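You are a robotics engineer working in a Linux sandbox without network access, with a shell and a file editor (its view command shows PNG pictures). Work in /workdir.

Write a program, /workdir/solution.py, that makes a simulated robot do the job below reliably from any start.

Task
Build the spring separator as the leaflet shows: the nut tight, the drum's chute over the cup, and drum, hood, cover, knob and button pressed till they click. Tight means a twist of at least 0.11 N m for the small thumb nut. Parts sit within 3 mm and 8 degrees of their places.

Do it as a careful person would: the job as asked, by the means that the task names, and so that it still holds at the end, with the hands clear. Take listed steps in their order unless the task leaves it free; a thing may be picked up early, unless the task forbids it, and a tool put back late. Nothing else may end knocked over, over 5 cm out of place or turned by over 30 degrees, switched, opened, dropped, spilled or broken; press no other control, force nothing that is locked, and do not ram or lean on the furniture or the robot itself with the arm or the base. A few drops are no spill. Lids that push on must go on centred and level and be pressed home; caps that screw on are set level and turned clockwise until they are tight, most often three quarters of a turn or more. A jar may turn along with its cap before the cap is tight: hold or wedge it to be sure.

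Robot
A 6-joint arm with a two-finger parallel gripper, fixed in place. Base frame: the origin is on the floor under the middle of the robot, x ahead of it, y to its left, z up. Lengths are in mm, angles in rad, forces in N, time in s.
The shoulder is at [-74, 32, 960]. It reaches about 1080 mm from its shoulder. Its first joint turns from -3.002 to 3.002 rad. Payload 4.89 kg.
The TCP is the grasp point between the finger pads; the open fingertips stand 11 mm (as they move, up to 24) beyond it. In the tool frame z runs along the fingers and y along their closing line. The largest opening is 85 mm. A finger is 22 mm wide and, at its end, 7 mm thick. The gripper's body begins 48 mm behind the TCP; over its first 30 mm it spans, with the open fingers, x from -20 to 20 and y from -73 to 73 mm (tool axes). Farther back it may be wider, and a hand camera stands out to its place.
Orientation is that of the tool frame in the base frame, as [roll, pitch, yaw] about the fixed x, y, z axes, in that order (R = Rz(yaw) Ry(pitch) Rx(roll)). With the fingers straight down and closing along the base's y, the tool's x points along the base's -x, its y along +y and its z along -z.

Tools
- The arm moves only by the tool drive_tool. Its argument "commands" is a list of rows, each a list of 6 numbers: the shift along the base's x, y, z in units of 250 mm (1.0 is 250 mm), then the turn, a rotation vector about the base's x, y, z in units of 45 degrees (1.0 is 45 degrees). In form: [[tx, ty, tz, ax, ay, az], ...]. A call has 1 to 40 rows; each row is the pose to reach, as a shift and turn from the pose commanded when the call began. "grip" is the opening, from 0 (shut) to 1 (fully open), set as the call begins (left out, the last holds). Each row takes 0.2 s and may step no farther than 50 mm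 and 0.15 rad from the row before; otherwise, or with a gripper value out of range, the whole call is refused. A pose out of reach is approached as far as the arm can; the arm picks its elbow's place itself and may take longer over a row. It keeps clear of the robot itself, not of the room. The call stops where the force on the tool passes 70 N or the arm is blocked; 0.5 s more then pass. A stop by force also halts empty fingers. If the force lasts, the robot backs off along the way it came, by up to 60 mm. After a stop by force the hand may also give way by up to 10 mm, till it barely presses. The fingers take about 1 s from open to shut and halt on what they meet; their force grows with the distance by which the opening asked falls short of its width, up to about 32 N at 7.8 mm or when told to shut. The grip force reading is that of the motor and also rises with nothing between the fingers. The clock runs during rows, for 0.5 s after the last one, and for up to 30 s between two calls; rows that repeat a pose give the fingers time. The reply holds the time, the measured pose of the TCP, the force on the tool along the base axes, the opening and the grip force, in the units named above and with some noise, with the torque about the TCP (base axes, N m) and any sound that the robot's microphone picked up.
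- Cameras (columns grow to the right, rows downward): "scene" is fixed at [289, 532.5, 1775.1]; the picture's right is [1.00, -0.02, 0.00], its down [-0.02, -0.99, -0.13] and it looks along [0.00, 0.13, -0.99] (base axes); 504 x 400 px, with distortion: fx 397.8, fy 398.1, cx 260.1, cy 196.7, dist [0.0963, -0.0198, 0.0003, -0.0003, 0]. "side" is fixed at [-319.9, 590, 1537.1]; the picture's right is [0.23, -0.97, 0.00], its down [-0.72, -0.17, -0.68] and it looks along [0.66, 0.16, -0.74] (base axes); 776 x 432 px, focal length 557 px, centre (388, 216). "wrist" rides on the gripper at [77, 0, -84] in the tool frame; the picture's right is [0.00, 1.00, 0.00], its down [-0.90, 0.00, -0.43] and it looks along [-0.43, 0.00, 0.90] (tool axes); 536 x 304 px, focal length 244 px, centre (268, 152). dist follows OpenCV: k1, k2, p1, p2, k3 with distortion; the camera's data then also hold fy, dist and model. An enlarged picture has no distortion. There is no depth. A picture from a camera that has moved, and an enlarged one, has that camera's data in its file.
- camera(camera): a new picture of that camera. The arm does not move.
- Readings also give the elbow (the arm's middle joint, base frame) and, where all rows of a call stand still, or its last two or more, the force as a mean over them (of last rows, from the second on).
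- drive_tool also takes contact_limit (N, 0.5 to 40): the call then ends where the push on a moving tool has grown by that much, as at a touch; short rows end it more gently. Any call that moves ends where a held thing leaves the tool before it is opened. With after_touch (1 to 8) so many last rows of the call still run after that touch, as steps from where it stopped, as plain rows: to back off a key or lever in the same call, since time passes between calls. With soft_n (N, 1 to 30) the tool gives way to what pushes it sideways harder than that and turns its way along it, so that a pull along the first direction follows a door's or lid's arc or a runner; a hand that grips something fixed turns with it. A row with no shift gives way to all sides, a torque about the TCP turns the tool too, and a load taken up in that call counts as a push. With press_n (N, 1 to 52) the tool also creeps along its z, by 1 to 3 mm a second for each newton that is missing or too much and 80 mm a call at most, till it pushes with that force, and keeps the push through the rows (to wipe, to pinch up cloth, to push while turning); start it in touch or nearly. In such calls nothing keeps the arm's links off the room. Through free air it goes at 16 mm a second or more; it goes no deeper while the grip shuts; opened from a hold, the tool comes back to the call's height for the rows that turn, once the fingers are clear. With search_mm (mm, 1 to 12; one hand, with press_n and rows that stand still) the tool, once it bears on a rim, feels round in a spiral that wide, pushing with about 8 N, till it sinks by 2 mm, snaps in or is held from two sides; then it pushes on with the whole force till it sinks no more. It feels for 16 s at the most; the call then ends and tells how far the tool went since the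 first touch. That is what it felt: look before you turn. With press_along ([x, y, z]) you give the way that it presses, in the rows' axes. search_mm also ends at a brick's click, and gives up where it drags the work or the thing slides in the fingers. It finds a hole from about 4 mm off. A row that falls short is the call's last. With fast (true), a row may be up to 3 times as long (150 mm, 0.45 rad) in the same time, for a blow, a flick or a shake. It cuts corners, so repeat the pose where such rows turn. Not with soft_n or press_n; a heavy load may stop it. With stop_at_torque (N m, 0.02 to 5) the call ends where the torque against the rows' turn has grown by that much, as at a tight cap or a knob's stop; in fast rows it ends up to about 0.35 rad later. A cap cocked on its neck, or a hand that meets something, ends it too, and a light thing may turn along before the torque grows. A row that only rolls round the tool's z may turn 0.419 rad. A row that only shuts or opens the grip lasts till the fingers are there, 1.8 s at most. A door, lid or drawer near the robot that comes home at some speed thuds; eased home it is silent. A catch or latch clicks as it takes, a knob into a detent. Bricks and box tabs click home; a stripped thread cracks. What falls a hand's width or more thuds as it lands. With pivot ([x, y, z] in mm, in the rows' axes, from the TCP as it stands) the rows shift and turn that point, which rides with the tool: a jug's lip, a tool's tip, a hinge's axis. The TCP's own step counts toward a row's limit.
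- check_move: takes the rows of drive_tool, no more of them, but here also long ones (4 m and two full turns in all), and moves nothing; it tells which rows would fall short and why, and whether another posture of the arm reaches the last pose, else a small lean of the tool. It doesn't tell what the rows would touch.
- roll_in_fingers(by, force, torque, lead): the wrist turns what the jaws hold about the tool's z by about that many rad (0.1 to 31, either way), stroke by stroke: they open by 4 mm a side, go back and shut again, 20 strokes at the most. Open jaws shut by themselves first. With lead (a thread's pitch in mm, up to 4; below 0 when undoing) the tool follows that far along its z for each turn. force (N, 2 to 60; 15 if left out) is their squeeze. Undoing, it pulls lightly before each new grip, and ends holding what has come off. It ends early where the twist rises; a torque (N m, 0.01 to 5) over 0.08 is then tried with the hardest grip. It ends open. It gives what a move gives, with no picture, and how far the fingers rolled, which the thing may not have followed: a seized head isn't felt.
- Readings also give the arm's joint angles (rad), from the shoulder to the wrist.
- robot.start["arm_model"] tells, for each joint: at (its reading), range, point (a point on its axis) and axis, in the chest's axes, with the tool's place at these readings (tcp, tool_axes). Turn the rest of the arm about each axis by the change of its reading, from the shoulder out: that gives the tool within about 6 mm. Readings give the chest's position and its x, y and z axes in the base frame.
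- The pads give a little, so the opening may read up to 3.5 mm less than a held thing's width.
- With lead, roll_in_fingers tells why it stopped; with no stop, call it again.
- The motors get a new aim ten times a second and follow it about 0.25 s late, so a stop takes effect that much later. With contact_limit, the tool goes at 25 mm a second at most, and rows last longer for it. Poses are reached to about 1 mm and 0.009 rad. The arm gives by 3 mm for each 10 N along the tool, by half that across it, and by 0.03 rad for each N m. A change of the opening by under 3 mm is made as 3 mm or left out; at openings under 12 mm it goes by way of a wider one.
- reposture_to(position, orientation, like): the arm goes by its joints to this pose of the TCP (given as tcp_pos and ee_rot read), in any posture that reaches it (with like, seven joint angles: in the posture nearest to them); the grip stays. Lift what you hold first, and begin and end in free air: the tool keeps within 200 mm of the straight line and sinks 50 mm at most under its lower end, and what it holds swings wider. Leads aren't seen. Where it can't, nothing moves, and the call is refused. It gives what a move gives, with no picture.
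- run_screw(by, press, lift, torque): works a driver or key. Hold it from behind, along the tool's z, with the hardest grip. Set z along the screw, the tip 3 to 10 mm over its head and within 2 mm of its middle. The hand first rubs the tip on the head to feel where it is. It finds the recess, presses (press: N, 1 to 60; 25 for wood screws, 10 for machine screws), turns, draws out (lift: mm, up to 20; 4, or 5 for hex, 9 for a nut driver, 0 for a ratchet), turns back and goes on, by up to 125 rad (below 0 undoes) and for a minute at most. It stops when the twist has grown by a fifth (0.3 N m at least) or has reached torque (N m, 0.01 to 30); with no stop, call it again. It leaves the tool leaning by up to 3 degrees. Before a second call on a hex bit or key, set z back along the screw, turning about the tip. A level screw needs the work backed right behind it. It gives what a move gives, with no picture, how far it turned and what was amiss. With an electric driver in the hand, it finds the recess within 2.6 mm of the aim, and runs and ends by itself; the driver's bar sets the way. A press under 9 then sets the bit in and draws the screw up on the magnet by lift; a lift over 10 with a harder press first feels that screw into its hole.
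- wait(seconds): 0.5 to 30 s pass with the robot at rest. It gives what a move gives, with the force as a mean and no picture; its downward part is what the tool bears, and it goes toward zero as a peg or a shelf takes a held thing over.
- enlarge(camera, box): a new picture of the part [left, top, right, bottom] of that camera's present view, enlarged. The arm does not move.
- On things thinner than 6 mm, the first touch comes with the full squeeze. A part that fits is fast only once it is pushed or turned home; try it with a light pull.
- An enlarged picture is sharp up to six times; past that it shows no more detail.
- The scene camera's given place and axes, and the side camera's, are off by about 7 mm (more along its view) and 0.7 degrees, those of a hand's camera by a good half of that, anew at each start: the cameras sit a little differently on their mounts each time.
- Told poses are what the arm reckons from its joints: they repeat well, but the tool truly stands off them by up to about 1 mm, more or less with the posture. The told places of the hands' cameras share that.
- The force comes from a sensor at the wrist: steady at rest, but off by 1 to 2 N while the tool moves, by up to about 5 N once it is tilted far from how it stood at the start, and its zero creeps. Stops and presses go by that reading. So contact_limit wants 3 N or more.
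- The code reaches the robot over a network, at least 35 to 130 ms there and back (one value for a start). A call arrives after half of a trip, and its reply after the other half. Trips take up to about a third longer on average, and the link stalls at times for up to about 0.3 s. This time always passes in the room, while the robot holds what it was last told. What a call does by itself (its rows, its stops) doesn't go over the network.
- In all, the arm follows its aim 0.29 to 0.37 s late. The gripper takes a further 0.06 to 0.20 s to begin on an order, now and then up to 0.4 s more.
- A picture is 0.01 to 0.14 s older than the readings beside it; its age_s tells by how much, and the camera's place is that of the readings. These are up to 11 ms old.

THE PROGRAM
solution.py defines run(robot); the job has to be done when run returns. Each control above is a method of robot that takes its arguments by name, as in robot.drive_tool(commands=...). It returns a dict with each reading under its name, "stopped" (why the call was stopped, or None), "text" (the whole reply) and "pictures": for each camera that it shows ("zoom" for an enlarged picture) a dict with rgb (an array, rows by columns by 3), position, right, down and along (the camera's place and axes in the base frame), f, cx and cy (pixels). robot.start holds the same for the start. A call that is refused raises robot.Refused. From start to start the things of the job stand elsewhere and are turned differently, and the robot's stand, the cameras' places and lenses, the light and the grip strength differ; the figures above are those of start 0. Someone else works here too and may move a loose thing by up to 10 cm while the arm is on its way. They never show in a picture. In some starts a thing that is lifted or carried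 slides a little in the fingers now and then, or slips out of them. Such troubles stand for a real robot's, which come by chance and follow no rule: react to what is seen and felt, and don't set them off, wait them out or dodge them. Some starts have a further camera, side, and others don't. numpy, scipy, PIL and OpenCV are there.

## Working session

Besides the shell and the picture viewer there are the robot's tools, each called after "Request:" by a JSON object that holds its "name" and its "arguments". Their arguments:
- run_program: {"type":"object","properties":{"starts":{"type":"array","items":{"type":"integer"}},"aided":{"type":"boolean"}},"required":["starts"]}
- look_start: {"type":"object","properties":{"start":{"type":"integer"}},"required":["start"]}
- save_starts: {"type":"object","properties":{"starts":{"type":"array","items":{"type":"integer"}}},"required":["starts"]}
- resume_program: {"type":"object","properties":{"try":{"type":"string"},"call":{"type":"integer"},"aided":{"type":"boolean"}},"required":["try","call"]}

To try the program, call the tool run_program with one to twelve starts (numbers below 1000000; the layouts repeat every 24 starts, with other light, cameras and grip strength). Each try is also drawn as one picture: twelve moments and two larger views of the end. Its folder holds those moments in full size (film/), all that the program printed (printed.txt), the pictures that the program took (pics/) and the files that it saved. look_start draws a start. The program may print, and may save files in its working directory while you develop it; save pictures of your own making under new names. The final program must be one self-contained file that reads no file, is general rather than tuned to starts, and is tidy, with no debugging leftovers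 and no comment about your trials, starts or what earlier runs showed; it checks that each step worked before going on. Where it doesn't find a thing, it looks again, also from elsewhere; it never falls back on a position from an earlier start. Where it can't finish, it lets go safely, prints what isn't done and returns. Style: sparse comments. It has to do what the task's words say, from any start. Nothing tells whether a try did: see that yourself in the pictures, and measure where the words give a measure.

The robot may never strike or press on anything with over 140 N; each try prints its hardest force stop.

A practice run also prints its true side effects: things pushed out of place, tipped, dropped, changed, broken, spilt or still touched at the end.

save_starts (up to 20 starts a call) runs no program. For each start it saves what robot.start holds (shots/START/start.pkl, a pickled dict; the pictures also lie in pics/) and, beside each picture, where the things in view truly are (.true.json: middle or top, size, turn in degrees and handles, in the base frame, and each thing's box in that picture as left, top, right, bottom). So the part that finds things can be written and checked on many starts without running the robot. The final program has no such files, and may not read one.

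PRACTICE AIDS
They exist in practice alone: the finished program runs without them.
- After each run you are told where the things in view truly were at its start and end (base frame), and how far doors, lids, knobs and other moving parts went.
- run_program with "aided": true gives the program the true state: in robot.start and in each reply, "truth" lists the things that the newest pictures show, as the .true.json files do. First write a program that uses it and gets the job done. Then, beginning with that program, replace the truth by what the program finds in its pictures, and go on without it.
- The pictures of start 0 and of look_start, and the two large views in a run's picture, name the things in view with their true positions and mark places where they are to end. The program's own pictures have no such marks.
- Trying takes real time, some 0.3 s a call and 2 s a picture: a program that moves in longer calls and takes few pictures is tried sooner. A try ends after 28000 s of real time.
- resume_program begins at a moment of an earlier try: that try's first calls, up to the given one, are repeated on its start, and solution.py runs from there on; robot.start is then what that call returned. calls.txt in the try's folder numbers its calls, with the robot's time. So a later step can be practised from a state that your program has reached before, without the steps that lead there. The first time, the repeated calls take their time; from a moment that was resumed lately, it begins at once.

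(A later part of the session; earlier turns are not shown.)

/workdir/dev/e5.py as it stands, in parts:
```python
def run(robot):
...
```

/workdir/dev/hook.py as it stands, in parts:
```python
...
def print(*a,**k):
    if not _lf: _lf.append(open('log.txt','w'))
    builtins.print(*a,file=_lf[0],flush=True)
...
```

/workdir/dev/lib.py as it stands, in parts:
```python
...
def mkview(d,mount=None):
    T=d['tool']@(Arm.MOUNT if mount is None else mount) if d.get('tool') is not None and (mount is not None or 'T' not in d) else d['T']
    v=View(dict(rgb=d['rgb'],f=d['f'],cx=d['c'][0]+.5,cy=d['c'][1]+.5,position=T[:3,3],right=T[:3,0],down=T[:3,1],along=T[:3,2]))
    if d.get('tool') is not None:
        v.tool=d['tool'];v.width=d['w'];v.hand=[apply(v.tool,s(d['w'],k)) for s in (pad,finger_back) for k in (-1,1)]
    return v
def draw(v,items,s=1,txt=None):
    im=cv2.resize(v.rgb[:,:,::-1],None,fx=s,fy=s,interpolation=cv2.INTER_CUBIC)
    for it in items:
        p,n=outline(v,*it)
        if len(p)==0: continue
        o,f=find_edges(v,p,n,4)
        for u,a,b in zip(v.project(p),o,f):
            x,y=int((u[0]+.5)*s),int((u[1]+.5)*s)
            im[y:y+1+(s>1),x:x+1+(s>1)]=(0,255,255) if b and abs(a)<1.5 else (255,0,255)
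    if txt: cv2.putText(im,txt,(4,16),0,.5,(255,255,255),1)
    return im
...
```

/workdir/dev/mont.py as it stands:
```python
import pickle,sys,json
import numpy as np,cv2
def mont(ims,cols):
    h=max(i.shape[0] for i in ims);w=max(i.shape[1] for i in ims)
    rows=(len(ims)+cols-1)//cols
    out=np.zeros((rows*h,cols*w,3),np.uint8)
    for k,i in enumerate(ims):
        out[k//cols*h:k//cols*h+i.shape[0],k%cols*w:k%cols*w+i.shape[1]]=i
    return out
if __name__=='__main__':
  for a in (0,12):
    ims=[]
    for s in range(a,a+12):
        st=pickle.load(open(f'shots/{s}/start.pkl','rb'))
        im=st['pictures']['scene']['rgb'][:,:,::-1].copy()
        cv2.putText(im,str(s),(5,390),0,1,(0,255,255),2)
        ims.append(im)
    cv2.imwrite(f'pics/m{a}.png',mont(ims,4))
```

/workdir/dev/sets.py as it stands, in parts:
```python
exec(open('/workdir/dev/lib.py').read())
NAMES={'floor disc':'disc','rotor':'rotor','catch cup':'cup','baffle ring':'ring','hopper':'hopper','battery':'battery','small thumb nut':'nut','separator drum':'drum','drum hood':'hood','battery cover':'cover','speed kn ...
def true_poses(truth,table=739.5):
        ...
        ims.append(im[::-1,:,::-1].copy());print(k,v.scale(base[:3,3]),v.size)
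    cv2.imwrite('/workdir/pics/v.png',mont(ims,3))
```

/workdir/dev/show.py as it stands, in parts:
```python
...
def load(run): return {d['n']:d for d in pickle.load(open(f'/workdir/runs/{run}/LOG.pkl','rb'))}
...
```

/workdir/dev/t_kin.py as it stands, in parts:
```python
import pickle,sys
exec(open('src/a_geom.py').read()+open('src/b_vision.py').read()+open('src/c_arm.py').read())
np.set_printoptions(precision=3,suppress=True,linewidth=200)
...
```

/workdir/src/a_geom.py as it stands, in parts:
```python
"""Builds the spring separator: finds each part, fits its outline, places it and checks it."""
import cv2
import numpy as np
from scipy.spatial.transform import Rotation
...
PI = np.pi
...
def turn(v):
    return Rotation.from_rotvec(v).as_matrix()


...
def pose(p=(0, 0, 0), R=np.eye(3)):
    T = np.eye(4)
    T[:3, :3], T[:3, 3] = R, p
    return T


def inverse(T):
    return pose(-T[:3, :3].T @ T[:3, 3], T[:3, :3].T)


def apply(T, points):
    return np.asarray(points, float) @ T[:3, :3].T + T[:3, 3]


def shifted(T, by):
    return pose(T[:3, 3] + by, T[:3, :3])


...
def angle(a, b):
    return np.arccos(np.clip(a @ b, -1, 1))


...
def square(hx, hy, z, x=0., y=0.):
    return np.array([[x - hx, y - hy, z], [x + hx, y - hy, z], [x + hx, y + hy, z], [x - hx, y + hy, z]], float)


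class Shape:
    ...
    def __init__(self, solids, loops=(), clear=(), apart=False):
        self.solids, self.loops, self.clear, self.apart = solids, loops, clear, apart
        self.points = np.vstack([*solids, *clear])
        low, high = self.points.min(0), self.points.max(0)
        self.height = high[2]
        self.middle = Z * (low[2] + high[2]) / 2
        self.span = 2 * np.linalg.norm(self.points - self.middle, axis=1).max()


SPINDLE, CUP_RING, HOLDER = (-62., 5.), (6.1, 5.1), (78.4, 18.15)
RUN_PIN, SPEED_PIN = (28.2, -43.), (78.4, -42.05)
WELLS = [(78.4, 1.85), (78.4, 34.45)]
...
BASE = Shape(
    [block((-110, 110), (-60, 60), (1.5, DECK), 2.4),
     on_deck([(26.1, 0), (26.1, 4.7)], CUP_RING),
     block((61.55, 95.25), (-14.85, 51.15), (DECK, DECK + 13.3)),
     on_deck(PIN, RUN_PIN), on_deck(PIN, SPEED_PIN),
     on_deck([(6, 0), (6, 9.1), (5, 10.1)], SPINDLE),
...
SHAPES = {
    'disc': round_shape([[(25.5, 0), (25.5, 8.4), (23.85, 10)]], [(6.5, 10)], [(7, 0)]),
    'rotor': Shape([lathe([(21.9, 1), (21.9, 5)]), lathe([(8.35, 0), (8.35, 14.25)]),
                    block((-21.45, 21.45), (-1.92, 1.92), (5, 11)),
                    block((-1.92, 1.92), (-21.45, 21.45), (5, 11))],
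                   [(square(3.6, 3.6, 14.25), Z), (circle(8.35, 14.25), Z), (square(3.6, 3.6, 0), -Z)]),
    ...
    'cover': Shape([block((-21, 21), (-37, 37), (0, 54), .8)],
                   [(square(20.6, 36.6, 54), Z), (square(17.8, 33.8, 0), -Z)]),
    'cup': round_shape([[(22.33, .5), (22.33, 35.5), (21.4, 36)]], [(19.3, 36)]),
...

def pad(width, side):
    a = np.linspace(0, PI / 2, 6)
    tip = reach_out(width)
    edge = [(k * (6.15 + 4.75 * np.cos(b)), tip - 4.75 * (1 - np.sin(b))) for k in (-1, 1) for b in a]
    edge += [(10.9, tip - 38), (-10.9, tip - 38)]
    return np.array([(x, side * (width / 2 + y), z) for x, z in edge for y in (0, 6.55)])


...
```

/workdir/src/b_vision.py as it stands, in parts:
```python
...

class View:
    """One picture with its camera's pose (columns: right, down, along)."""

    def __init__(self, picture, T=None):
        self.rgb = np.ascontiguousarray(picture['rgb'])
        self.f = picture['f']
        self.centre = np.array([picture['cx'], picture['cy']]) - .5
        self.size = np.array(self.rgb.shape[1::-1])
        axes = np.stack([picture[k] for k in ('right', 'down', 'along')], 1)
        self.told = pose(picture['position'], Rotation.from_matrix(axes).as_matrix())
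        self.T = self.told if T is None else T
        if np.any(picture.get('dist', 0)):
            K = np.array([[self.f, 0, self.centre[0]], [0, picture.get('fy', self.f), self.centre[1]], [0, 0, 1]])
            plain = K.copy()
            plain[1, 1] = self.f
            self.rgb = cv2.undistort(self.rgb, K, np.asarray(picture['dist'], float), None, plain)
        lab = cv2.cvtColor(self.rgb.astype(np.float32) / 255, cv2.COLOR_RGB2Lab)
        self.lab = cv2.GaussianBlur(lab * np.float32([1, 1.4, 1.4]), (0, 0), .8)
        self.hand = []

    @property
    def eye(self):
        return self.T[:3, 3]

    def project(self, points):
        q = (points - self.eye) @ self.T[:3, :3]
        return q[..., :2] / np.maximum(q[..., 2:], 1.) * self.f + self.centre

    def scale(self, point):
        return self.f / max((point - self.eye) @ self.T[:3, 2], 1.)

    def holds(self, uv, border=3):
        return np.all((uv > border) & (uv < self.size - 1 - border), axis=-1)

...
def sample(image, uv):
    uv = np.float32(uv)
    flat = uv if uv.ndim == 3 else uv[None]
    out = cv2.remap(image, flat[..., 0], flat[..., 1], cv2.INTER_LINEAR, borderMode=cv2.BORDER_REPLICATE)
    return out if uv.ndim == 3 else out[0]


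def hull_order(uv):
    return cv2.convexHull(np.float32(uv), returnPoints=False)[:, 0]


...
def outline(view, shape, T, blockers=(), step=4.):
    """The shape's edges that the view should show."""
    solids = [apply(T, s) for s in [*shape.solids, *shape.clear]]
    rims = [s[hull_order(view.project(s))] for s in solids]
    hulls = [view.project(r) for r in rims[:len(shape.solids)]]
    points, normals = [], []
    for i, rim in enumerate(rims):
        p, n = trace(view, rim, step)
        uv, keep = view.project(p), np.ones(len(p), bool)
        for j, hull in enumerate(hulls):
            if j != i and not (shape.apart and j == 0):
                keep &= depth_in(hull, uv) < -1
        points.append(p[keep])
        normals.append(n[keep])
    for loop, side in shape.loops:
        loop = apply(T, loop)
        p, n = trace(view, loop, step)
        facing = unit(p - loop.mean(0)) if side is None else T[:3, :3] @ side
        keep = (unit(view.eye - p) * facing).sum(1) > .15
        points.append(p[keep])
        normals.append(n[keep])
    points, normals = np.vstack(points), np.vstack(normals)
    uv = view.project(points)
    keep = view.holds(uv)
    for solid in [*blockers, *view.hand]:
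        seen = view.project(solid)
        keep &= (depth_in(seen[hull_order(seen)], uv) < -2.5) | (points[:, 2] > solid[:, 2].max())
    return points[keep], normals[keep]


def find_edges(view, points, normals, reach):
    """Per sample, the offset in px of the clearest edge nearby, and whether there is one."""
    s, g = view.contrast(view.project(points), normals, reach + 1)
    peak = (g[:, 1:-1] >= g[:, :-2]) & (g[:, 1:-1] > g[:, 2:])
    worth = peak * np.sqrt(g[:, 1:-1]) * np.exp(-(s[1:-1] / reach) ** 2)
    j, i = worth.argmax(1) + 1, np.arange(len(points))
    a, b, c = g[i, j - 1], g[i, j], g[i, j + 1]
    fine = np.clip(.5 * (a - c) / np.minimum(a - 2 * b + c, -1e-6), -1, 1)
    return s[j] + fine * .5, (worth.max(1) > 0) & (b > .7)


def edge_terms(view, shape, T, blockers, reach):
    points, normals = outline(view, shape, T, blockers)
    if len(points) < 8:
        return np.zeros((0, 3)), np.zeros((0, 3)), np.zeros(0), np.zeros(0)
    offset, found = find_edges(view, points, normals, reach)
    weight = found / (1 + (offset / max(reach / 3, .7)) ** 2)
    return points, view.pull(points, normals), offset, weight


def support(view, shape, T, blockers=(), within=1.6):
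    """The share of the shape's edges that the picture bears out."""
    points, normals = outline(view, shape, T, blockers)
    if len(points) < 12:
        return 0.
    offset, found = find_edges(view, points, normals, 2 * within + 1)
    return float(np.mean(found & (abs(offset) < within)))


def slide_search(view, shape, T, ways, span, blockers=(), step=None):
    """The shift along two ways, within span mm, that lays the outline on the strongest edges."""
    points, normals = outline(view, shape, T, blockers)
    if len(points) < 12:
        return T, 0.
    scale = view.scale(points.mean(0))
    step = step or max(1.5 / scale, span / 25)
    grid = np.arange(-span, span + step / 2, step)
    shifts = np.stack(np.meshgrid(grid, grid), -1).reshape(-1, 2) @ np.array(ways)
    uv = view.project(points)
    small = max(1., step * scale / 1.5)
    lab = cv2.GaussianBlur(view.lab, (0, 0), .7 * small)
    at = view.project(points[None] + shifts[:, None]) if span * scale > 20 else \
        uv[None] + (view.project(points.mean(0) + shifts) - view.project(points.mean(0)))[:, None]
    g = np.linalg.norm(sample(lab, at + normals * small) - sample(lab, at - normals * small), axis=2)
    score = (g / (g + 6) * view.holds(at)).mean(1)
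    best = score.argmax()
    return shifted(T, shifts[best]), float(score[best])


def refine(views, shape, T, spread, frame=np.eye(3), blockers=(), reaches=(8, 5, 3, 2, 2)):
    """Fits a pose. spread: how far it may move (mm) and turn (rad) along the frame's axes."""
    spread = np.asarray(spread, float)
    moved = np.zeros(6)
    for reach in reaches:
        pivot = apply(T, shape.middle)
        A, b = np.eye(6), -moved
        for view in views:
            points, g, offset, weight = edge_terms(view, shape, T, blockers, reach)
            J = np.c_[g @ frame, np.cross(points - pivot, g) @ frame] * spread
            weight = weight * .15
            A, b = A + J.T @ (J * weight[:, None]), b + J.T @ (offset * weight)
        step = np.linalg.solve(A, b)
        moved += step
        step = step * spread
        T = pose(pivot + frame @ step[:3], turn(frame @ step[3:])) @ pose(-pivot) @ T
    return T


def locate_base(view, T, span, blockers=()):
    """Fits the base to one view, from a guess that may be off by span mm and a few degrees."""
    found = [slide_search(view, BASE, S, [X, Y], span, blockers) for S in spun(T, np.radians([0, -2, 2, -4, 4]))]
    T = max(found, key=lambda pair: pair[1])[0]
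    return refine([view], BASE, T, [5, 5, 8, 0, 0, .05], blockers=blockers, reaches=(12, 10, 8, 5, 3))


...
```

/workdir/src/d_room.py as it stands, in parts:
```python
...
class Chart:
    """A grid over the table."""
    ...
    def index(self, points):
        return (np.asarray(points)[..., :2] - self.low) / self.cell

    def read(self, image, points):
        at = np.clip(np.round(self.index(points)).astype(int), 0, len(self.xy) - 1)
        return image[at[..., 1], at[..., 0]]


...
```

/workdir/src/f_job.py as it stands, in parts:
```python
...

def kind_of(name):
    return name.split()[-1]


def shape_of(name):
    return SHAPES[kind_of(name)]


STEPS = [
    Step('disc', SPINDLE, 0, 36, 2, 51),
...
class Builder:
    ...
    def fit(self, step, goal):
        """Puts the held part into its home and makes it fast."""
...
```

```bash
cd /workdir && sed -i '1s/.*/exec(open("\/workdir\/dev\/t_col.py").read().split("\\nif __name__")[0])/' dev/t_col2.py && python dev/t_col2.py
```

```text
[[ 0.23 -0.42  4.18]
 [ 0.25 -0.35  4.37]
 [ 0.29 -0.28  4.65]
 [ 0.36 -0.21  4.88]
 [ 0.4  -0.17  4.96]]
s base         u [-0.32 -0.26 -0.1 ] v [0.06 0.09 0.11] l [-0.29  0.13  0.18]
w base         u [-0.34 -0.29 -0.17] v [0.09 0.12 0.14] l [-0.3   0.05  0.2 ]
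s battery      u [-0.38 -0.01  0.11] v [-0.26 -0.01  0.04] l [-1.13  0.34  0.77]
w battery      u [-0.55  0.04  0.22] v [-0.35 -0.04  0.05] l [-1.01 -0.    0.74]
s button       u [0.64 0.82 1.01] v [-0.09 -0.    0.02] l [-0.3   0.04  0.14]
w button       u [0.83 1.01 1.2 ] v [-0.28 -0.07  0.01] l [-0.72 -0.34 -0.03]
w cover        u [-0.02  0.    0.09] v [-0.05  0.04  0.07] l [-0.22  0.21  0.4 ]
s cover lying  u [-0.02 -0.01  0.07] v [0.02 0.06 0.08] l [-0.33  0.33  0.38]
w cover lying  u [-0.02  0.    0.11] v [-0.06  0.04  0.09] l [-0.56  0.27  0.43]
s cup          u [-0.72 -0.22  0.06] v [0.24 0.5  0.77] l [-1.1  -0.38 -0.11]
w cup          u [-0.73 -0.35  0.06] v [0.26 0.59 0.81] l [-1.44 -0.66 -0.18]
s disc         u [-0.02  0.01  0.03] v [-0.05 -0.02  0.01] l [0.51 0.63 0.7 ]
w disc         u [-0.01  0.01  0.05] v [-0.06 -0.01  0.01] l [0.33 0.67 0.76]
s drum         u [0.06 0.15 0.22] v [-0.2  -0.13 -0.04] l [-0.16 -0.08  0.03]
w drum         u [0.   0.12 0.23] v [-0.21 -0.1   0.04] l [-0.45 -0.03  0.16]
s drum lying   u [-0.06 -0.02  0.07] v [-0.04  0.04  0.08] l [-0.1   0.13  0.29]
w drum lying   u [-0.05  0.02  0.11] v [-0.08  0.02  0.06] l [-0.07  0.14  0.28]
s hood         u [-0.64 -0.5  -0.39] v [-0.47 -0.35 -0.3 ] l [-0.33  0.02  0.06]
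w hood         u [-0.81 -0.68 -0.47] v [-0.62 -0.49 -0.38] l [-0.65 -0.21  0.02]
s hopper       u [-0.01  0.02  0.07] v [-0.06 -0.02  0.01] l [-0.13  0.29  0.6 ]
w hopper       u [-0.    0.02  0.07] v [-0.05 -0.01  0.01] l [-0.15  0.26  0.62]
s knob         u [-0.02  0.01  0.18] v [-0.13  0.05  0.08] l [-0.99 -0.4  -0.17]
w knob         u [-0.01  0.06  0.25] v [-0.22  0.    0.07] l [-1.14 -0.77 -0.43]
s nut          u [0.01 0.11 0.27] v [-0.98 -0.75 -0.22] l [-0.45  0.34  0.53]
w nut          u [0.22 0.34 0.55] v [-1.51 -1.04 -0.87] l [-1.06 -0.4   0.15]
s ring         u [0.44 0.5  0.69] v [-0.75 -0.41 -0.35] l [-0.83  0.15  0.22]
w ring         u [0.51 0.63 0.73] v [-1.05 -0.7  -0.43] l [-0.96 -0.11  0.18]
s rotor        u [0.13 0.17 0.21] v [-0.9  -0.71 -0.56] l [-0.14  0.19  0.31]
w rotor        u [0.17 0.21 0.3 ] v [-1.79 -1.02 -0.67] l [-0.65  0.07  0.27]
w wood         u [0.19 0.23 0.26] v [-0.27 -0.24 -0.18] l [-0.3  -0.01  0.16]
```

```bash
cd /workdir && python - <<'E'
s=open('src/a_geom.py').read()
s=s.replace('import cv2\nimport numpy','from functools import cached_property\n\nimport cv2\nimport numpy')
s=s.replace("""                   [(square(20.6, 36.6, 54), Z), (square(17.8, 33.8, 0), -Z)]),""","""                   [(square(20.6, 36.6, 54), Z), (square(20.6, 36.6, 0), -Z), (square(17.8, 33.8, 0), -Z)]),""")
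s=s.replace("""

def pad(width, side):""","""SHAPES['base'] = BASE


def kind_of(name):
    return name.split()[-1]


def shape_of(name):
    return SHAPES[kind_of(name)]


def pad(width, side):""")
s=s.replace("""        self.points = np.vstack([*solids, *clear])
""","""        self.bodies = [*solids, *clear]
        self.points = np.vstack(self.bodies)
""")
s=s.replace("""        self.span = 2 * np.linalg.norm(self.points - self.middle, axis=1).max()
""","""        self.span = 2 * np.linalg.norm(self.points - self.middle, axis=1).max()

    def at(self, T):
        return [apply(T, body) for body in self.bodies]
""")
open('src/a_geom.py','w').write(s)

s=open('src/b_vision.py').read()
s=s.replace("""class View:
""","""WOOD = np.float32([.235, -.24, 0])


class View:
""")
s=s.replace("""    def project(self, points):""",'''    @cached_property
    def tint(self):
        """Per pixel: red against green, blue against green, and lightness; balanced on the table's wood."""
        r, g, b = np.moveaxis(np.log(cv2.GaussianBlur(np.float32(self.rgb), (0, 0), .8) + 8), -1, 0)
        tint = np.stack([r - g, b - g, (r + g + b) / 3], -1)
        some = tint[::4, ::4].reshape(-1, 3)
        wood = np.float32([.28, -.27, np.median(some[:, 2])])
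        for within in (.16, .11, .07, .05):
            near = np.linalg.norm(some[:, :2] - wood[:2], axis=1) < within
            if near.mean() > .04:
                wood = np.median(some[near], 0)
        return tint - wood + WOOD

    @cached_property
    def colours(self):
        """Hue (degrees), saturation and lightness."""
        u, v, light = np.moveaxis(self.tint, -1, 0)
        return np.degrees(np.arctan2(v, u)), np.hypot(u, v), light

    def mask(self, solids, grow=0):
        """The pixels that the solids cover."""
        mask = np.zeros(self.rgb.shape[:2], np.uint8)
        for solid in solids:
            uv = np.clip(self.project(solid), -2e4, 2e4)
            cv2.fillConvexPoly(mask, np.int32(np.round(uv[hull_order(uv)])), 1)
        return cv2.dilate(mask, np.ones((2 * grow + 1,) * 2)) > 0

    def project(self, points):''')
s=s.replace("solids = [apply(T, s) for s in [*shape.solids, *shape.clear]]\n    rims = [s[hull_order(view.project(s))] for s in solids]","rims = [s[hull_order(view.project(s))] for s in shape.at(T)]")
s=s.replace('''def support(view, shape, T, blockers=(), within=1.6):
    """The share of the shape's edges that the picture bears out."""
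    points, normals = outline(view, shape, T, blockers)
    if len(points) < 12:
        return 0.
    offset, found = find_edges(view, points, normals, 2 * within + 1)
    return float(np.mean(found & (abs(offset) < within)))
''','''def borne_out(view, shape, T, blockers=(), within=1.6):
    """For each of the shape's edge samples, whether the picture shows it."""
    points, normals = outline(view, shape, T, blockers)
    if len(points) < 10:
        return np.zeros(10, bool)
    offset, found = find_edges(view, points, normals, 2 * within + 1)
    return found & (abs(offset) < within)


def support(view, shape, T, blockers=(), within=1.6):
    return float(borne_out(view, shape, T, blockers, within).mean())
''')
open('src/b_vision.py','w').write(s)
s=open('src/f_job.py').read()
s=s.replace('''def kind_of(name):
    return name.split()[-1]


def shape_of(name):
    return SHAPES[kind_of(name)]


''','')
open('src/f_job.py','w').write(s)
E
cat > src/e_find.py <<'E'


# ---------------------------------------------------------------- finding things

# Ranges of hue, saturation and lightness.
ANY = (-999, 999)
YELLOW, GREEN = ((-100, -62), (.42, 9), ANY), ((-170, -115), (.25, 9), ANY)
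PAINTS = {
    'base': [((138, 180), (.14, .55), (-.7, .7))],
    'disc': [(ANY, (0, .13), (.2, 9))],
    'rotor': [YELLOW],
    'nut': [YELLOW],
    'battery': [(ANY, (0, .2), ANY), GREEN],
    'button': [((-24, 16), (.45, 9), ANY)],
    'knob': [(ANY, (0, .26), (-9, -.1))],
    'cover': [(ANY, (0, .16), (-.6, .6))],
    'cup': [((78, 150), (.22, 9), ANY)],
    'drum': [(ANY, (0, .25), (-.4, .5))],
    'ring': [((-62, -25), (.5, 9), ANY)],
    'hood': [GREEN],
    'hopper': [(ANY, (0, .13), (-.25, 9))],
}
UPSIDE_DOWN, ON_SIDE = turn(X * PI), turn(Y * PI / 2)


def painted(view, kind):
    return np.any([np.all([(c >= low) & (c <= high) for c, (low, high) in zip(view.colours, paint)], 0)
                   for paint in PAINTS[kind]], 0)


def stances(kind, fallen):
    """The ways in which a part may rest, each with the headings (degrees) worth telling apart."""
    all_round = np.arange(0, 360, 12)
    own = {'rotor': np.arange(0, 90, 10), 'cover': all_round[:15], 'drum': all_round}.get(kind, [0])
    found = [(np.eye(3), own)]
    if kind == 'drum':
        found += [(turn(Y * .39) @ turn(X * side * PI / 2), all_round) for side in (1, -1)]
    elif kind == 'cover':
        found += [(ON_SIDE, all_round), (ON_SIDE @ turn(Z * PI / 2), all_round)]
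    elif fallen and kind in ('nut', 'battery', 'button', 'knob', 'cup', 'hopper'):
        found += [(turn(Y * 1.1) if kind == 'hopper' else ON_SIDE, all_round)]
    return found + [(UPSIDE_DOWN, own)] * fallen


def resting(shape, R, xy, floor):
    """The pose with these axes in which the shape's middle is over xy and it touches the floor."""
    return pose(np.r_[xy[:2] - (R @ shape.middle)[:2], floor - (shape.points @ R[2]).min()], R)


def seen_from_above(view, chart, z, mask, hidden):
    """A mask of the view laid out on the chart at height z, and where it is known."""
    uv = view.project(chart.points(z))
    known = view.holds(uv) & (sample(np.float32(~view.mask([*hidden, *view.hand])), uv) > .5)
    return sample(np.float32(mask), uv) * known, np.float32(known)


def disc_kernel(radius):
    n = int(np.ceil(radius))
    return np.float32(np.hypot(*np.mgrid[-n:n + 1, -n:n + 1]) <= radius)


def blobs(view, kind, chart, floor, hidden, count):
    """Places where a patch of the part's paint and size is seen."""
    shape = SHAPES[kind]
    radius = 36. if kind in ('cover', 'drum') else shape.points[:, 0].max() + 1
    paint, known = seen_from_above(view, chart, floor + min(shape.height * .7, 35), painted(view, kind), hidden)
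    inner, outer = disc_kernel(radius / chart.cell), disc_kernel((radius * 1.3 + 10) / chart.cell)
    inside, seen = cv2.filter2D(paint, -1, inner), cv2.filter2D(known, -1, inner) / inner.sum()
    worth = inside / inner.sum() - (cv2.filter2D(paint, -1, outer) - inside) / (outer.sum() - inner.sum())
    worth[seen < .8] = 0
    places = []
    while len(places) < count and worth.max() > .15:
        places.append(chart.xy.reshape(-1, 2)[worth.argmax()])
        worth[np.linalg.norm(chart.xy - places[-1], axis=2) < radius * 1.3 + 6] = 0
    return places


def paint_share(view, kind, T, hidden):
    """How much more of the part's paint shows within its outline than around it."""
    bodies, clear = SHAPES[kind].at(T), ~view.mask([*hidden, *view.hand])
    rim = max(int(2 * view.scale(T[:3, 3])), 1)
    inside, around = view.mask(bodies) & clear, view.mask(bodies, 3 * rim) & ~view.mask(bodies, rim) & clear
    paint = painted(view, kind)
    return paint[inside].sum() / (inside.sum() + 1) - .5 * paint[around].sum() / (around.sum() + 1)


def identify(view, kind, xy, floor, hidden, fallen, span):
    """Fits the part near xy in each of its stances; returns how well the best one fits, and its pose."""
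    shape, fits = SHAPES[kind], []
    step = max(1.5 / view.scale(np.r_[xy[:2], floor]), span / 9)
    for R, headings in stances(kind, fallen):
        found = [slide_search(view, shape, resting(shape, turn(Z * a) @ R, xy, floor), [X, Y], span, hidden, step)
                 for a in np.radians(headings)]
        for T, _ in sorted(found, key=lambda pair: -pair[1])[:4]:
            T = refine([view], shape, T, [3, 3, 1, 0, 0, .15 * (len(headings) > 1)], blockers=hidden,
                       reaches=np.maximum(np.array([3, 2, 1.2, .6]) * view.scale(T[:3, 3]), 2).round())
            shown = borne_out(view, shape, T, hidden)
            fits.append((shown.sum() - 2 * (~shown).sum(), shown.mean(), T))
    _, share, T = max(fits, key=lambda fit: fit[0])
    return share * np.clip(paint_share(view, kind, T, hidden) / .45, 0, 1), T


def sightings(views, kind, chart, floor, hidden=(), fallen=False):
    """All (fit, pose) for one kind of part, the best first."""
    places = [(np.linalg.norm(view.project(np.r_[xy, floor]) / view.size - .5), view, xy) for view in views
              for xy in blobs(view, kind, chart, floor, hidden, 4)]
    found, tried = [], []
    for _, view, xy in sorted(places, key=lambda place: place[0]):
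        if all(np.linalg.norm(xy - other) > 8 for other in tried):
            tried.append(xy)
            found.append(identify(view, kind, xy, floor, hidden, fallen, 16 if fallen or kind == 'drum' else 10))
    return sorted(found, key=lambda fit: -fit[0])
E
cat > dev/t_find.py <<'E'
exec(open('/workdir/dev/sets.py').read().split("\nif __name")[0])
import time
from multiprocessing import Pool
S=pickle.load(open('/workdir/dev/sets.pkl','rb'))
def one(k):
    cv2.setNumThreads(1)
    s=S[k];t0=time.time()
    base,parts=true_poses(s['scene'][0]['truth'])
    V=[mkview(d) for d in s['scene'][1:]]
    B=locate_base(V[4],base,30);C=base@inverse(B)
    for v in V: v.T=C@v.T
    ch=Chart(base[:3,3],400,2.5);out=k+'\n  '
    for kind in list(PAINTS)[1:]:
        F=sightings(V,kind,ch,739.5,BASE.at(base));sh=SHAPES[kind]
        tr=[T for n,T in parts if n==kind];used=set();txt=''
        for T in tr:
            m=[(i,f) for i,f in enumerate(F) if np.linalg.norm((apply(f[1],sh.middle)-apply(T,sh.middle))[:2])<14]
            used|={i for i,f in m}
            if not m: txt+=' MISS';continue
            f=m[0][1];e=np.linalg.norm((apply(f[1],sh.middle)-apply(T,sh.middle))[:2]);a=np.degrees(angle(f[1][:3,2],T[:3,2]))
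            txt+=' %.2f'%f[0]+(' e%.0f'%e if e>4 else '')+(' A%.0f'%a if a>8 else '')
        fa=[f for i,f in enumerate(F) if i not in used]
        if fa and fa[0][0]>.45:
            p=apply(fa[0][1],sh.middle)[:2];n,T=min(parts,key=lambda x:np.linalg.norm(apply(x[1],SHAPES[x[0]].middle)[:2]-p))
            txt+='/%.2f'%fa[0][0]+(n[:3] if np.linalg.norm(apply(T,SHAPES[n].middle)[:2]-p)<40 else '@%d'%np.linalg.norm(p-base[:2,3]))
        out+=kind[:3]+txt+'; '
    return out+'%.0fs'%(time.time()-t0)
with Pool(2) as p:
    for o in p.imap(one,sys.argv[1:] or list(S)): print(o)
E
time python dev/t_find.py
```

```text
013_start10
  dis 1.00/0.85hop; rot 1.00; nut 0.76/0.67rot; bat 0.90 0.87/0.59@297; but 0.69/0.74@422; kno 0.91/0.74hoo; cov 0.96/0.67@261; cup 0.98; dru 0.75/0.87cov; rin 1.00; hoo 1.00; hop 0.99/0.70dis; 34s
013_start11
  dis 1.00/0.85hop; rot 1.00/0.45@362; nut 0.94/0.76@349; bat 0.93 0.97/0.63@360; but 0.89; kno 0.91/0.70hoo; cov 0.98/0.73dru; cup 0.98; dru 0.78/0.65cov; rin 0.54; hoo 1.00; hop 0.99/0.70dis; 35s
013_start2
  dis 1.00/0.90hop; rot 1.00/0.60@304; nut 0.76/0.83@294; bat 0.92 0.97/0.64@339; but 0.73; kno 1.00/0.71hoo; cov 0.85 e10 A90/0.74@469; cup 0.96; dru 0.87 A180/0.67cov; rin 1.00; hoo 1.00/0.61@433; hop 0.98/0.70dis; 48s
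013_start4
  dis 1.00/0.85hop; rot 1.00; nut 0.68/0.79rot; bat 0.94 0.92/0.62@302; but 1.00/0.76@425; kno 0.93/0.67@142; cov 0.93/0.66@369; cup 0.97; dru 0.78/0.64dru; rin 1.00; hoo 0.98; hop 0.98/0.66dis; 42s
013_start8
  dis 1.00/0.89hop; rot 1.00; nut 1.00/0.69@380; bat 0.90 0.88/0.65@309; but 0.79; kno 0.82/0.77hoo; cov 0.93 A179/0.65@351; cup 0.97; dru 0.96/0.64cov; rin 1.00; hoo 1.00; hop 0.93/0.70dis; 39s
013_start9
  dis 0.77/0.86hop; rot 1.00; nut 0.91/0.81@342; bat 0.89 0.89/0.67@332; but 0.91/0.74@455; kno 0.89/0.63hoo; cov 0.74/0.67@338; cup 0.98; dru 0.93/0.53cov; rin 1.00; hoo 1.00; hop 0.98/0.62dis; 42s
014_start1
  dis 0.85/0.69hop; rot 1.00; nut 1.00/0.76@352; bat 0.90 0.97/0.59@227; but 0.74/0.54@477; kno 0.88/0.56@182; cov 0.99/0.81cov; cup 1.00; dru 0.85/0.77cov; rin 1.00; hoo 1.00; hop 0.99/0.66dis; 40s
014_start12
  dis 1.00/0.86hop; rot 1.00/0.45@326; nut 0.82/0.83@375; bat 0.89 0.88/0.64bat; but 0.76/0.46@403; kno 0.84/0.58@97; cov 0.93/0.70dru; cup 0.99; dru 0.86/0.80cov; rin 0.99; hoo 0.97/0.47@457; hop 0.95/0.63dis; 38s
014_start13
  dis 1.00/0.87hop; rot 1.00; nut 0.80/0.85@368; bat 0.94 0.96/0.75@291; but 0.85/0.50@468; kno 1.00/0.66@387; cov 0.94/0.65dru; cup 0.97; dru 0.83/0.67cov; rin 0.96; hoo 0.93; hop 0.99/0.71dis; 39s
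014_start14
  dis 1.00/0.86hop; rot 1.00/0.51@382; nut 0.97/0.75rot; bat 0.93 0.94/0.62@347; but 0.75/0.67@361; kno 0.98/0.72@380; cov 0.76/0.64@199; cup 0.98; dru 0.84 A179/0.63@306; rin 1.00; hoo 1.00; hop 0.97/0.69dis; 40s
014_start15
  dis 1.00/0.85hop; rot 1.00; nut 0.84/0.74@380; bat 0.90 0.93/0.66hop; but 0.76/0.51@465; kno 0.95/0.56@371; cov 0.92 A180/0.75dru; cup 0.98; dru 0.95/0.70@363; rin 1.00; hoo 0.87; hop 0.98/0.65dis; 38s
014_start16
  dis 0.78/0.76hop; rot 1.00/0.48@466; nut 0.80/0.78rot; bat 0.90 0.91/0.70@307; but 0.77; kno 0.89/0.57@280; cov 0.95/0.67@409; cup 0.95; dru 0.89/0.71cov; rin 0.99; hoo 0.94; hop 0.97/0.75dis; 37s
014_start17
  dis 1.00/0.78hop; rot 1.00; nut 1.00/0.73@329; bat 0.94 0.95/0.64@383; but 0.65/0.69@407; kno 0.93/0.72hoo; cov 0.94/0.74@496; cup 0.98; dru 0.91/0.68cov; rin 1.00; hoo 0.95; hop 0.97/0.72dis; 40s
014_start3
  dis 0.91/0.90hop; rot 1.00; nut MISS/0.69@319; bat 0.97 0.96/0.74@310; but 1.00; kno 0.93/0.62@343; cov 0.71 A90/0.73@418; cup 0.95; dru 0.74 A180/0.63@423; rin 0.65; hoo 0.93; hop 0.98/0.73dis; 38s
014_start6
  dis 1.00/0.70hop; rot 1.00/0.50@312; nut MISS/0.70@302; bat 0.92 0.97/0.69@290; but 0.88; kno 1.00/0.66but; cov 0.95 A180/0.71@395; cup 0.98; dru 0.72 A175/0.78@399; rin 0.95; hoo 0.92/0.51@444; hop 0.97/0.66dis; 37s
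014_start7
  dis 1.00/0.88hop; rot 1.00/0.76@408; nut 0.90/0.69rot; bat 0.95 0.95/0.70@295; but 0.69/0.56@414; kno 0.67/0.68hoo; cov 0.87/0.69@246; cup 0.98; dru 1.00/0.55@357; rin 1.00; hoo 0.86; hop 0.98/0.73dis; 44s
real	5m21.400s
user	10m22.902s
sys	0m1.749s
```

```bash
cd /workdir && python - <<'E'
s=open('src/b_vision.py').read()
def rep(a,b):
    global s
    assert a in s,a
    s=s.replace(a,b)
rep("        self.hand = []\n","        self.hand = []\n        self.blurs = {}\n")
rep("    def mask(self, solids",'''    def blurred(self, by):
        if by not in self.blurs:
            self.blurs[by] = cv2.GaussianBlur(self.lab, (0, 0), by)
        return self.blurs[by]

    def mask(self, solids''')
rep("""    small = max(1., step * scale / 1.5)
    lab = cv2.GaussianBlur(view.lab, (0, 0), .7 * small)
""","""    small = max(1., round(step * scale / .75) / 2)
    lab = view.blurred(.7 * small)
""")
rep('''"""Per sample, the offset in px of the clearest edge nearby, and whether there is one."""''','''"""Per sample, the offset in px of the clearest edge nearby, and its strength."""''')
rep("return s[j] + fine * .5, (worth.max(1) > 0) & (b > .7)","return s[j] + fine * .5, b * (worth.max(1) > 0)")
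rep("""    offset, found = find_edges(view, points, normals, reach)
    weight = found / (""","""    offset, strength = find_edges(view, points, normals, reach)
    weight = (strength > .7) / (""")
rep('''    """For each of the shape's edge samples, whether the picture shows it."""''','''    """For each of the shape's edge samples, how strongly the picture shows it."""''')
rep("""        return np.zeros(10, bool)
    offset, found = find_edges(view, points, normals, 2 * within + 1)
    return found & (abs(offset) < within)
""","""        return np.zeros(10)
    offset, strength = find_edges(view, points, normals, 2 * within + 1)
    return strength * (abs(offset) < within)
""")
rep("return float(borne_out(view, shape, T, blockers, within).mean())","return float(np.mean(borne_out(view, shape, T, blockers, within) > .7))")
open('src/b_vision.py','w').write(s)
s=open('src/e_find.py').read()
rep("""            shown = borne_out(view, shape, T, hidden)
            fits.append((shown.sum() - 2 * (~shown).sum(), shown.mean(), T))""","""            shown = np.clip((borne_out(view, shape, T, hidden) - .5) / 1.5, 0, 1)
            fits.append(((shown - .5).sum(), shown.mean(), T))""")
rep("    'nut': [YELLOW],","    'nut': [YELLOW, ((-125, -62), (.1, 9), (.4, 9))],")
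rep('''    """How much more of the part's paint shows within its outline than around it."""''','''    """How well the outline is filled with the part's paint, and how little else lies around it."""''')
rep("""    paint = painted(view, kind)
    return paint[inside].sum() / (inside.sum() + 1) - .5 * paint[around].sum() / (around.sum() + 1)
""","""    paint = painted(view, kind)
    filled = paint[inside].sum() / (inside.sum() + 1) / {'ring': .35, 'drum': .55}.get(kind, .7)
    return min(filled, 1) * (1 - paint[around].sum() / (around.sum() + 1))
""")
rep("share * np.clip(paint_share(view, kind, T, hidden) / .45, 0, 1), T","share * paint_share(view, kind, T, hidden), T")
rep("""def painted(view, kind):
    return np.any([np.all([(c >= low) & (c <= high) for c, (low, high) in zip(view.colours, paint)], 0)
                   for paint in PAINTS[kind]], 0)
""","""def painted(view, kind):
    if kind not in view.paints:
        view.paints[kind] = np.any([np.all([(c >= low) & (c <= high) for c, (low, high) in zip(view.colours, paint)], 0)
                                    for paint in PAINTS[kind]], 0)
    return view.paints[kind]
""")
rep("worth.max() > .15","worth.max() > .2")
open('src/e_find.py','w').write(s)
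s=open('src/b_vision.py').read()
rep("        self.blurs = {}\n","        self.blurs, self.paints = {}, {}\n")
open('src/b_vision.py','w').write(s)
s=open('dev/lib.py').read()
rep("if b and abs(a)<1.5","if b>.7 and abs(a)<1.5")
open('dev/lib.py','w').write(s)
s=open('dev/t_find.py').read()
rep("fa[0][0]>.45","fa[0][0]>.35")
open('dev/t_find.py','w').write(s)
E
cat > /tmp/prof.py <<'E'
import cProfile,pstats,sys
src=open('/workdir/dev/t_find.py').read().split("with Pool")[0]
exec(src)
cProfile.run("print(one('014_start3'))",'/tmp/p.out');pstats.Stats('/tmp/p.out').sort_stats('tottime').print_stats(10)
E
python /tmp/prof.py | cut -c1-250
```

```text
014_start3
  dis 0.91/0.83hop; rot 1.00; nut 0.82/0.60@319; bat 0.97 0.96/0.48@310; but 1.00; kno 0.93/0.50@253; cov 0.70 A177/0.58@266; cup 0.94; dru 0.70/0.50@423; rin 0.83; hoo 0.93; hop 0.98/0.73dis; 37s
Sat Dec 26 03:11:48 2026    /tmp/p.out

         8016167 function calls (8016158 primitive calls) in 37.248 seconds

   Ordered by: internal time
   List reduced from 217 to 10 due to restriction <10>

   ncalls  tottime  percall  cumtime  percall filename:lineno(function)
   373287    8.953    0.000    8.953    0.000 {method 'reduce' of 'numpy.ufunc' objects}
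   176226    5.144    0.000    5.201    0.000 /workdir/src/b_vision.py:65(project)
    21102    3.752    0.000    3.752    0.000 {remap}
     4593    3.205    0.001   26.148    0.006 /workdir/src/b_vision.py:182(slide_search)
    75182    1.728    0.000    3.948    0.000 /workdir/src/b_vision.py:102(depth_in)
    13194    1.411    0.000    5.146    0.000 /workdir/src/b_vision.py:72(holds)
      324    1.331    0.004    1.331    0.004 {filter2D}
    43690    1.290    0.000    3.876    0.000 /workdir/src/b_vision.py:108(trace)
     8493    1.186    0.000   12.141    0.001 /workdir/src/b_vision.py:120(outline)
```

```bash
cd /workdir && python - <<'E'
s=open('src/b_vision.py').read()
def rep(a,b):
    global s
    assert a in s,a
    s=s.replace(a,b)
rep("        return np.all((uv > border) & (uv < self.size - 1 - border), axis=-1)","""        u, v = uv[..., 0], uv[..., 1]
        return (u > border) & (v > border) & (u < self.size[0] - 1 - border) & (v < self.size[1] - 1 - border)""")
i=s.index("def slide_search");j=s.index("def refine")
s=s[:i]+'''def slide_search(view, shape, T, ways, span, blockers=(), step=None):
    """The shift along two ways, within span mm, that lays the outline on the strongest edges."""
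    scale = view.scale(T[:3, 3])
    step = step or max(1.5 / scale, span / 25)
    coarse = max(1., round(step * scale / .75) / 2)
    points, normals = outline(view, shape, T, blockers, 4 * coarse)
    if len(points) < 10:
        return T, 0.
    grid = np.arange(-span, span + step / 2, step)
    shifts = np.stack(np.meshgrid(grid, grid), -1).reshape(-1, 2) @ np.array(ways)
    q = np.float32((points - view.eye) @ view.T[:3, :3]) + np.float32(shifts @ view.T[:3, :3])[:, None]
    at = q[..., :2] * (view.f / np.maximum(q[..., 2:], 1)) + np.float32(view.centre)
    lab, across = view.blurred(.7 * coarse), np.float32(normals * coarse)
    change = sample(lab, at + across) - sample(lab, at - across)
    g = np.sqrt(np.einsum('ijk,ijk->ij', change, change))
    score = (g / (g + 6) * view.holds(at)).mean(1)
    best = score.argmax()
    return shifted(T, shifts[best]), float(score[best])


'''+s[j:]
open('src/b_vision.py','w').write(s)
E
time python dev/t_find.py
```

```text
013_start10
  dis 1.00/0.81hop; rot 1.00; nut 0.76/0.51@365; bat 0.90 0.87/0.52@356; but 0.69/0.67@422; kno 0.91/0.57hoo; cov 0.96/0.53dru; cup 0.98; dru 0.72/0.77cov; rin 1.00; hoo 1.00; hop 0.99/0.70dis; 22s
013_start11
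  dis 1.00/0.82hop; rot 0.96; nut 0.77/0.60@350; bat 0.93 0.97/0.52@360; but 0.89; kno 0.91/0.58hoo; cov 0.98/0.70dru; cup 0.98; dru 0.76/0.54cov; rin 0.69; hoo 1.00; hop 0.99/0.70dis; 19s
013_start2
  dis 1.00/0.81hop; rot 1.00; nut 0.76/0.77@294; bat 0.92 0.94/0.56@339; but 0.73; kno 1.00/0.54hoo; cov 0.81 e10 A90/0.58dru; cup 0.96; dru 0.83 A180/0.57cov; rin 1.00; hoo 1.00; hop 0.98/0.70dis; 26s
013_start4
  dis 1.00/0.83hop; rot 1.00; nut 0.68/0.50@379; bat 0.94 0.92/0.48@302; but 1.00/0.68@425; kno 0.93/0.43@377; cov 0.92/0.60dru; cup 0.97; dru 0.69/0.52dru; rin 1.00; hoo 0.98; hop 0.98/0.66dis; 23s
013_start8
  dis 1.00/0.86hop; rot 1.00; nut 1.00/0.44@324; bat 0.90 0.88/0.58@368; but 0.79; kno 0.82/0.63hoo; cov 0.83 A179; cup 0.97; dru 0.93/0.50cov; rin 1.00; hoo 1.00; hop 0.93/0.70dis; 20s
013_start9
  dis 0.77/0.80hop; rot 1.00; nut 0.91/0.59@342; bat 0.89 0.89/0.52@381; but 0.91/0.74@455; kno 0.89/0.57hoo; cov 0.64 A177/0.67@348; cup 0.98; dru 0.89; rin 1.00; hoo 1.00; hop 0.98/0.62dis; 24s
014_start1
  dis 0.85/0.67hop; rot 1.00; nut 1.00/0.56@292; bat 0.90 0.97/0.52@287; but 0.74/0.48@429; kno 0.78/0.40@182; cov 0.99/0.81cov; cup 1.00; dru 0.84/0.71cov; rin 1.00; hoo 1.00; hop 0.99/0.66dis; 23s
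014_start12
  dis 1.00/0.83hop; rot 1.00; nut 0.82/0.63@375; bat 0.83 0.88/0.49@304; but 0.76; kno 0.84/0.36bat; cov 0.93/0.65dru; cup 0.99; dru 0.85/0.96cov; rin 0.99; hoo 0.97; hop 0.95/0.63dis; 21s
014_start13
  dis 1.00/0.83hop; rot 1.00; nut 0.80/0.55@368; bat 0.94 0.96/0.61@291; but 0.85/0.50@468; kno 1.00/0.42@387; cov 0.84/0.47dru; cup 0.97; dru 0.82/0.54@395; rin 0.96; hoo 0.93; hop 0.99/0.71dis; 23s
014_start14
  dis 1.00/0.79hop; rot 1.00; nut 0.97/0.52@381; bat 0.78 0.94/0.42@347; but 0.75/0.59@361; kno 0.96/0.63@380; cov 0.85 e6 A90/0.41dru; cup 0.98; dru 0.44 A179/0.48cov; rin 1.00/0.36@407; hoo 1.00; hop 0.97/0.69dis; 23s
014_start15
  dis 1.00/0.83hop; rot 1.00; nut 0.84/0.49@322; bat 0.90 0.93/0.55@369; but 0.76/0.51@465; kno 0.95/0.36@371; cov 0.90 A180/0.72dru; cup 0.98; dru 0.93/0.44cov; rin 1.00; hoo 0.87; hop 0.98/0.65dis; 22s
014_start16
  dis 0.78/0.72hop; rot 1.00; nut 0.80/0.55@471; bat 0.90 0.91/0.67@306; but 0.77; kno 0.89/0.40@280; cov 0.93/0.47dru; cup 0.95; dru 0.84/0.65cov; rin 0.99; hoo 0.94; hop 0.97/0.75dis; 24s
014_start17
  dis 1.00/0.77hop; rot 1.00; nut 1.00/0.56@329; bat 0.94 0.95/0.53@254; but 0.65/0.59@407; kno 0.91/0.58hoo; cov 0.94/0.51@506; cup 0.98; dru 0.90/0.50cov; rin 1.00; hoo 0.95; hop 0.97/0.72dis; 25s
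014_start3
  dis 0.91/0.83hop; rot 1.00; nut 0.82/0.60@319; bat 0.97 0.96/0.48@310; but 1.00; kno 0.93/0.50@253; cov 0.70 A177/0.58@266; cup 0.94; dru 0.70/0.52@423; rin 0.83; hoo 0.93; hop 0.98/0.73dis; 23s
014_start6
  dis 1.00/0.67hop; rot 1.00; nut 0.72/0.42@365; bat 0.92 0.97/0.47@347; but 0.88; kno 1.00/0.41@384; cov 0.94 A180/0.48dru; cup 0.98; dru 0.67 A175/0.57cov; rin 0.95/0.36@417; hoo 0.92; hop 0.97/0.66dis; 21s
014_start7
  dis 1.00/0.83hop; rot 1.00/0.74@408; nut 0.90/0.48@355; bat 0.95 0.95/0.58@295; but 0.69/0.55@414; kno 0.64/0.51hoo; cov 0.83/0.55dru; cup 0.98; dru 0.74 A178/0.62cov; rin 1.00; hoo 0.86; hop 0.98/0.73dis; 24s
real	3m5.809s
user	6m0.941s
sys	0m1.123s
```

```bash
cd /workdir && cat > dev/t_find2.py <<'E'
exec(open('/workdir/dev/t_find.py').read().split("with Pool")[0])
ims=[]
def crop(v,sh,T,txt,r=75,s=3):
    im=draw(v,[(sh,T)],s);u=v.project(apply(T,sh.middle));im=cv2.getRectSubPix(im,(2*r*s*3//4,2*r*s*3//4),tuple(float(x) for x in (u+.5)*s))
    cv2.putText(im,txt,(4,16),0,.5,(255,255,255),1);return im
for a in sys.argv[1:]:
    k,kind,at=(a.split(':')+[None])[:3];s=S[k];base,parts=true_poses(s['scene'][0]['truth'])
    V=[mkview(d) for d in s['scene'][1:]];B=locate_base(V[4],base,30);C=base@inverse(B)
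    for v in V: v.T=C@v.T
    T=next(T for n,T in parts if n==(at or kind));m=apply(T,SHAPES[at or kind].middle)
    F=[f for f in sightings(V,kind,Chart(m,100,2.5),739.5,BASE.at(base)) if np.linalg.norm((apply(f[1],SHAPES[kind].middle)-m)[:2])<25]
    v=min(V,key=lambda v:np.linalg.norm(v.project(m)/v.size-.5));f=F[0]
    ims.append(crop(v,SHAPES[kind],f[1],'%s %.2f p%.2f'%(a[4:],f[0],paint_share(v,kind,f[1],[]))))
cv2.imwrite('/workdir/pics/v.png',mont(ims,5))
E
python dev/t_find2.py 013_start2:cover 013_start9:cover 014_start14:cover 014_start14:drum 014_start3:cover 014_start12:drum:cover 014_start12:drum 013_start9:disc 014_start6:drum 014_start7:knob 013_start4:drum 014_start17:button 013_start4:nut 013_start9:disc:hopper 013_start11:ring
```

```text
(no output)
```

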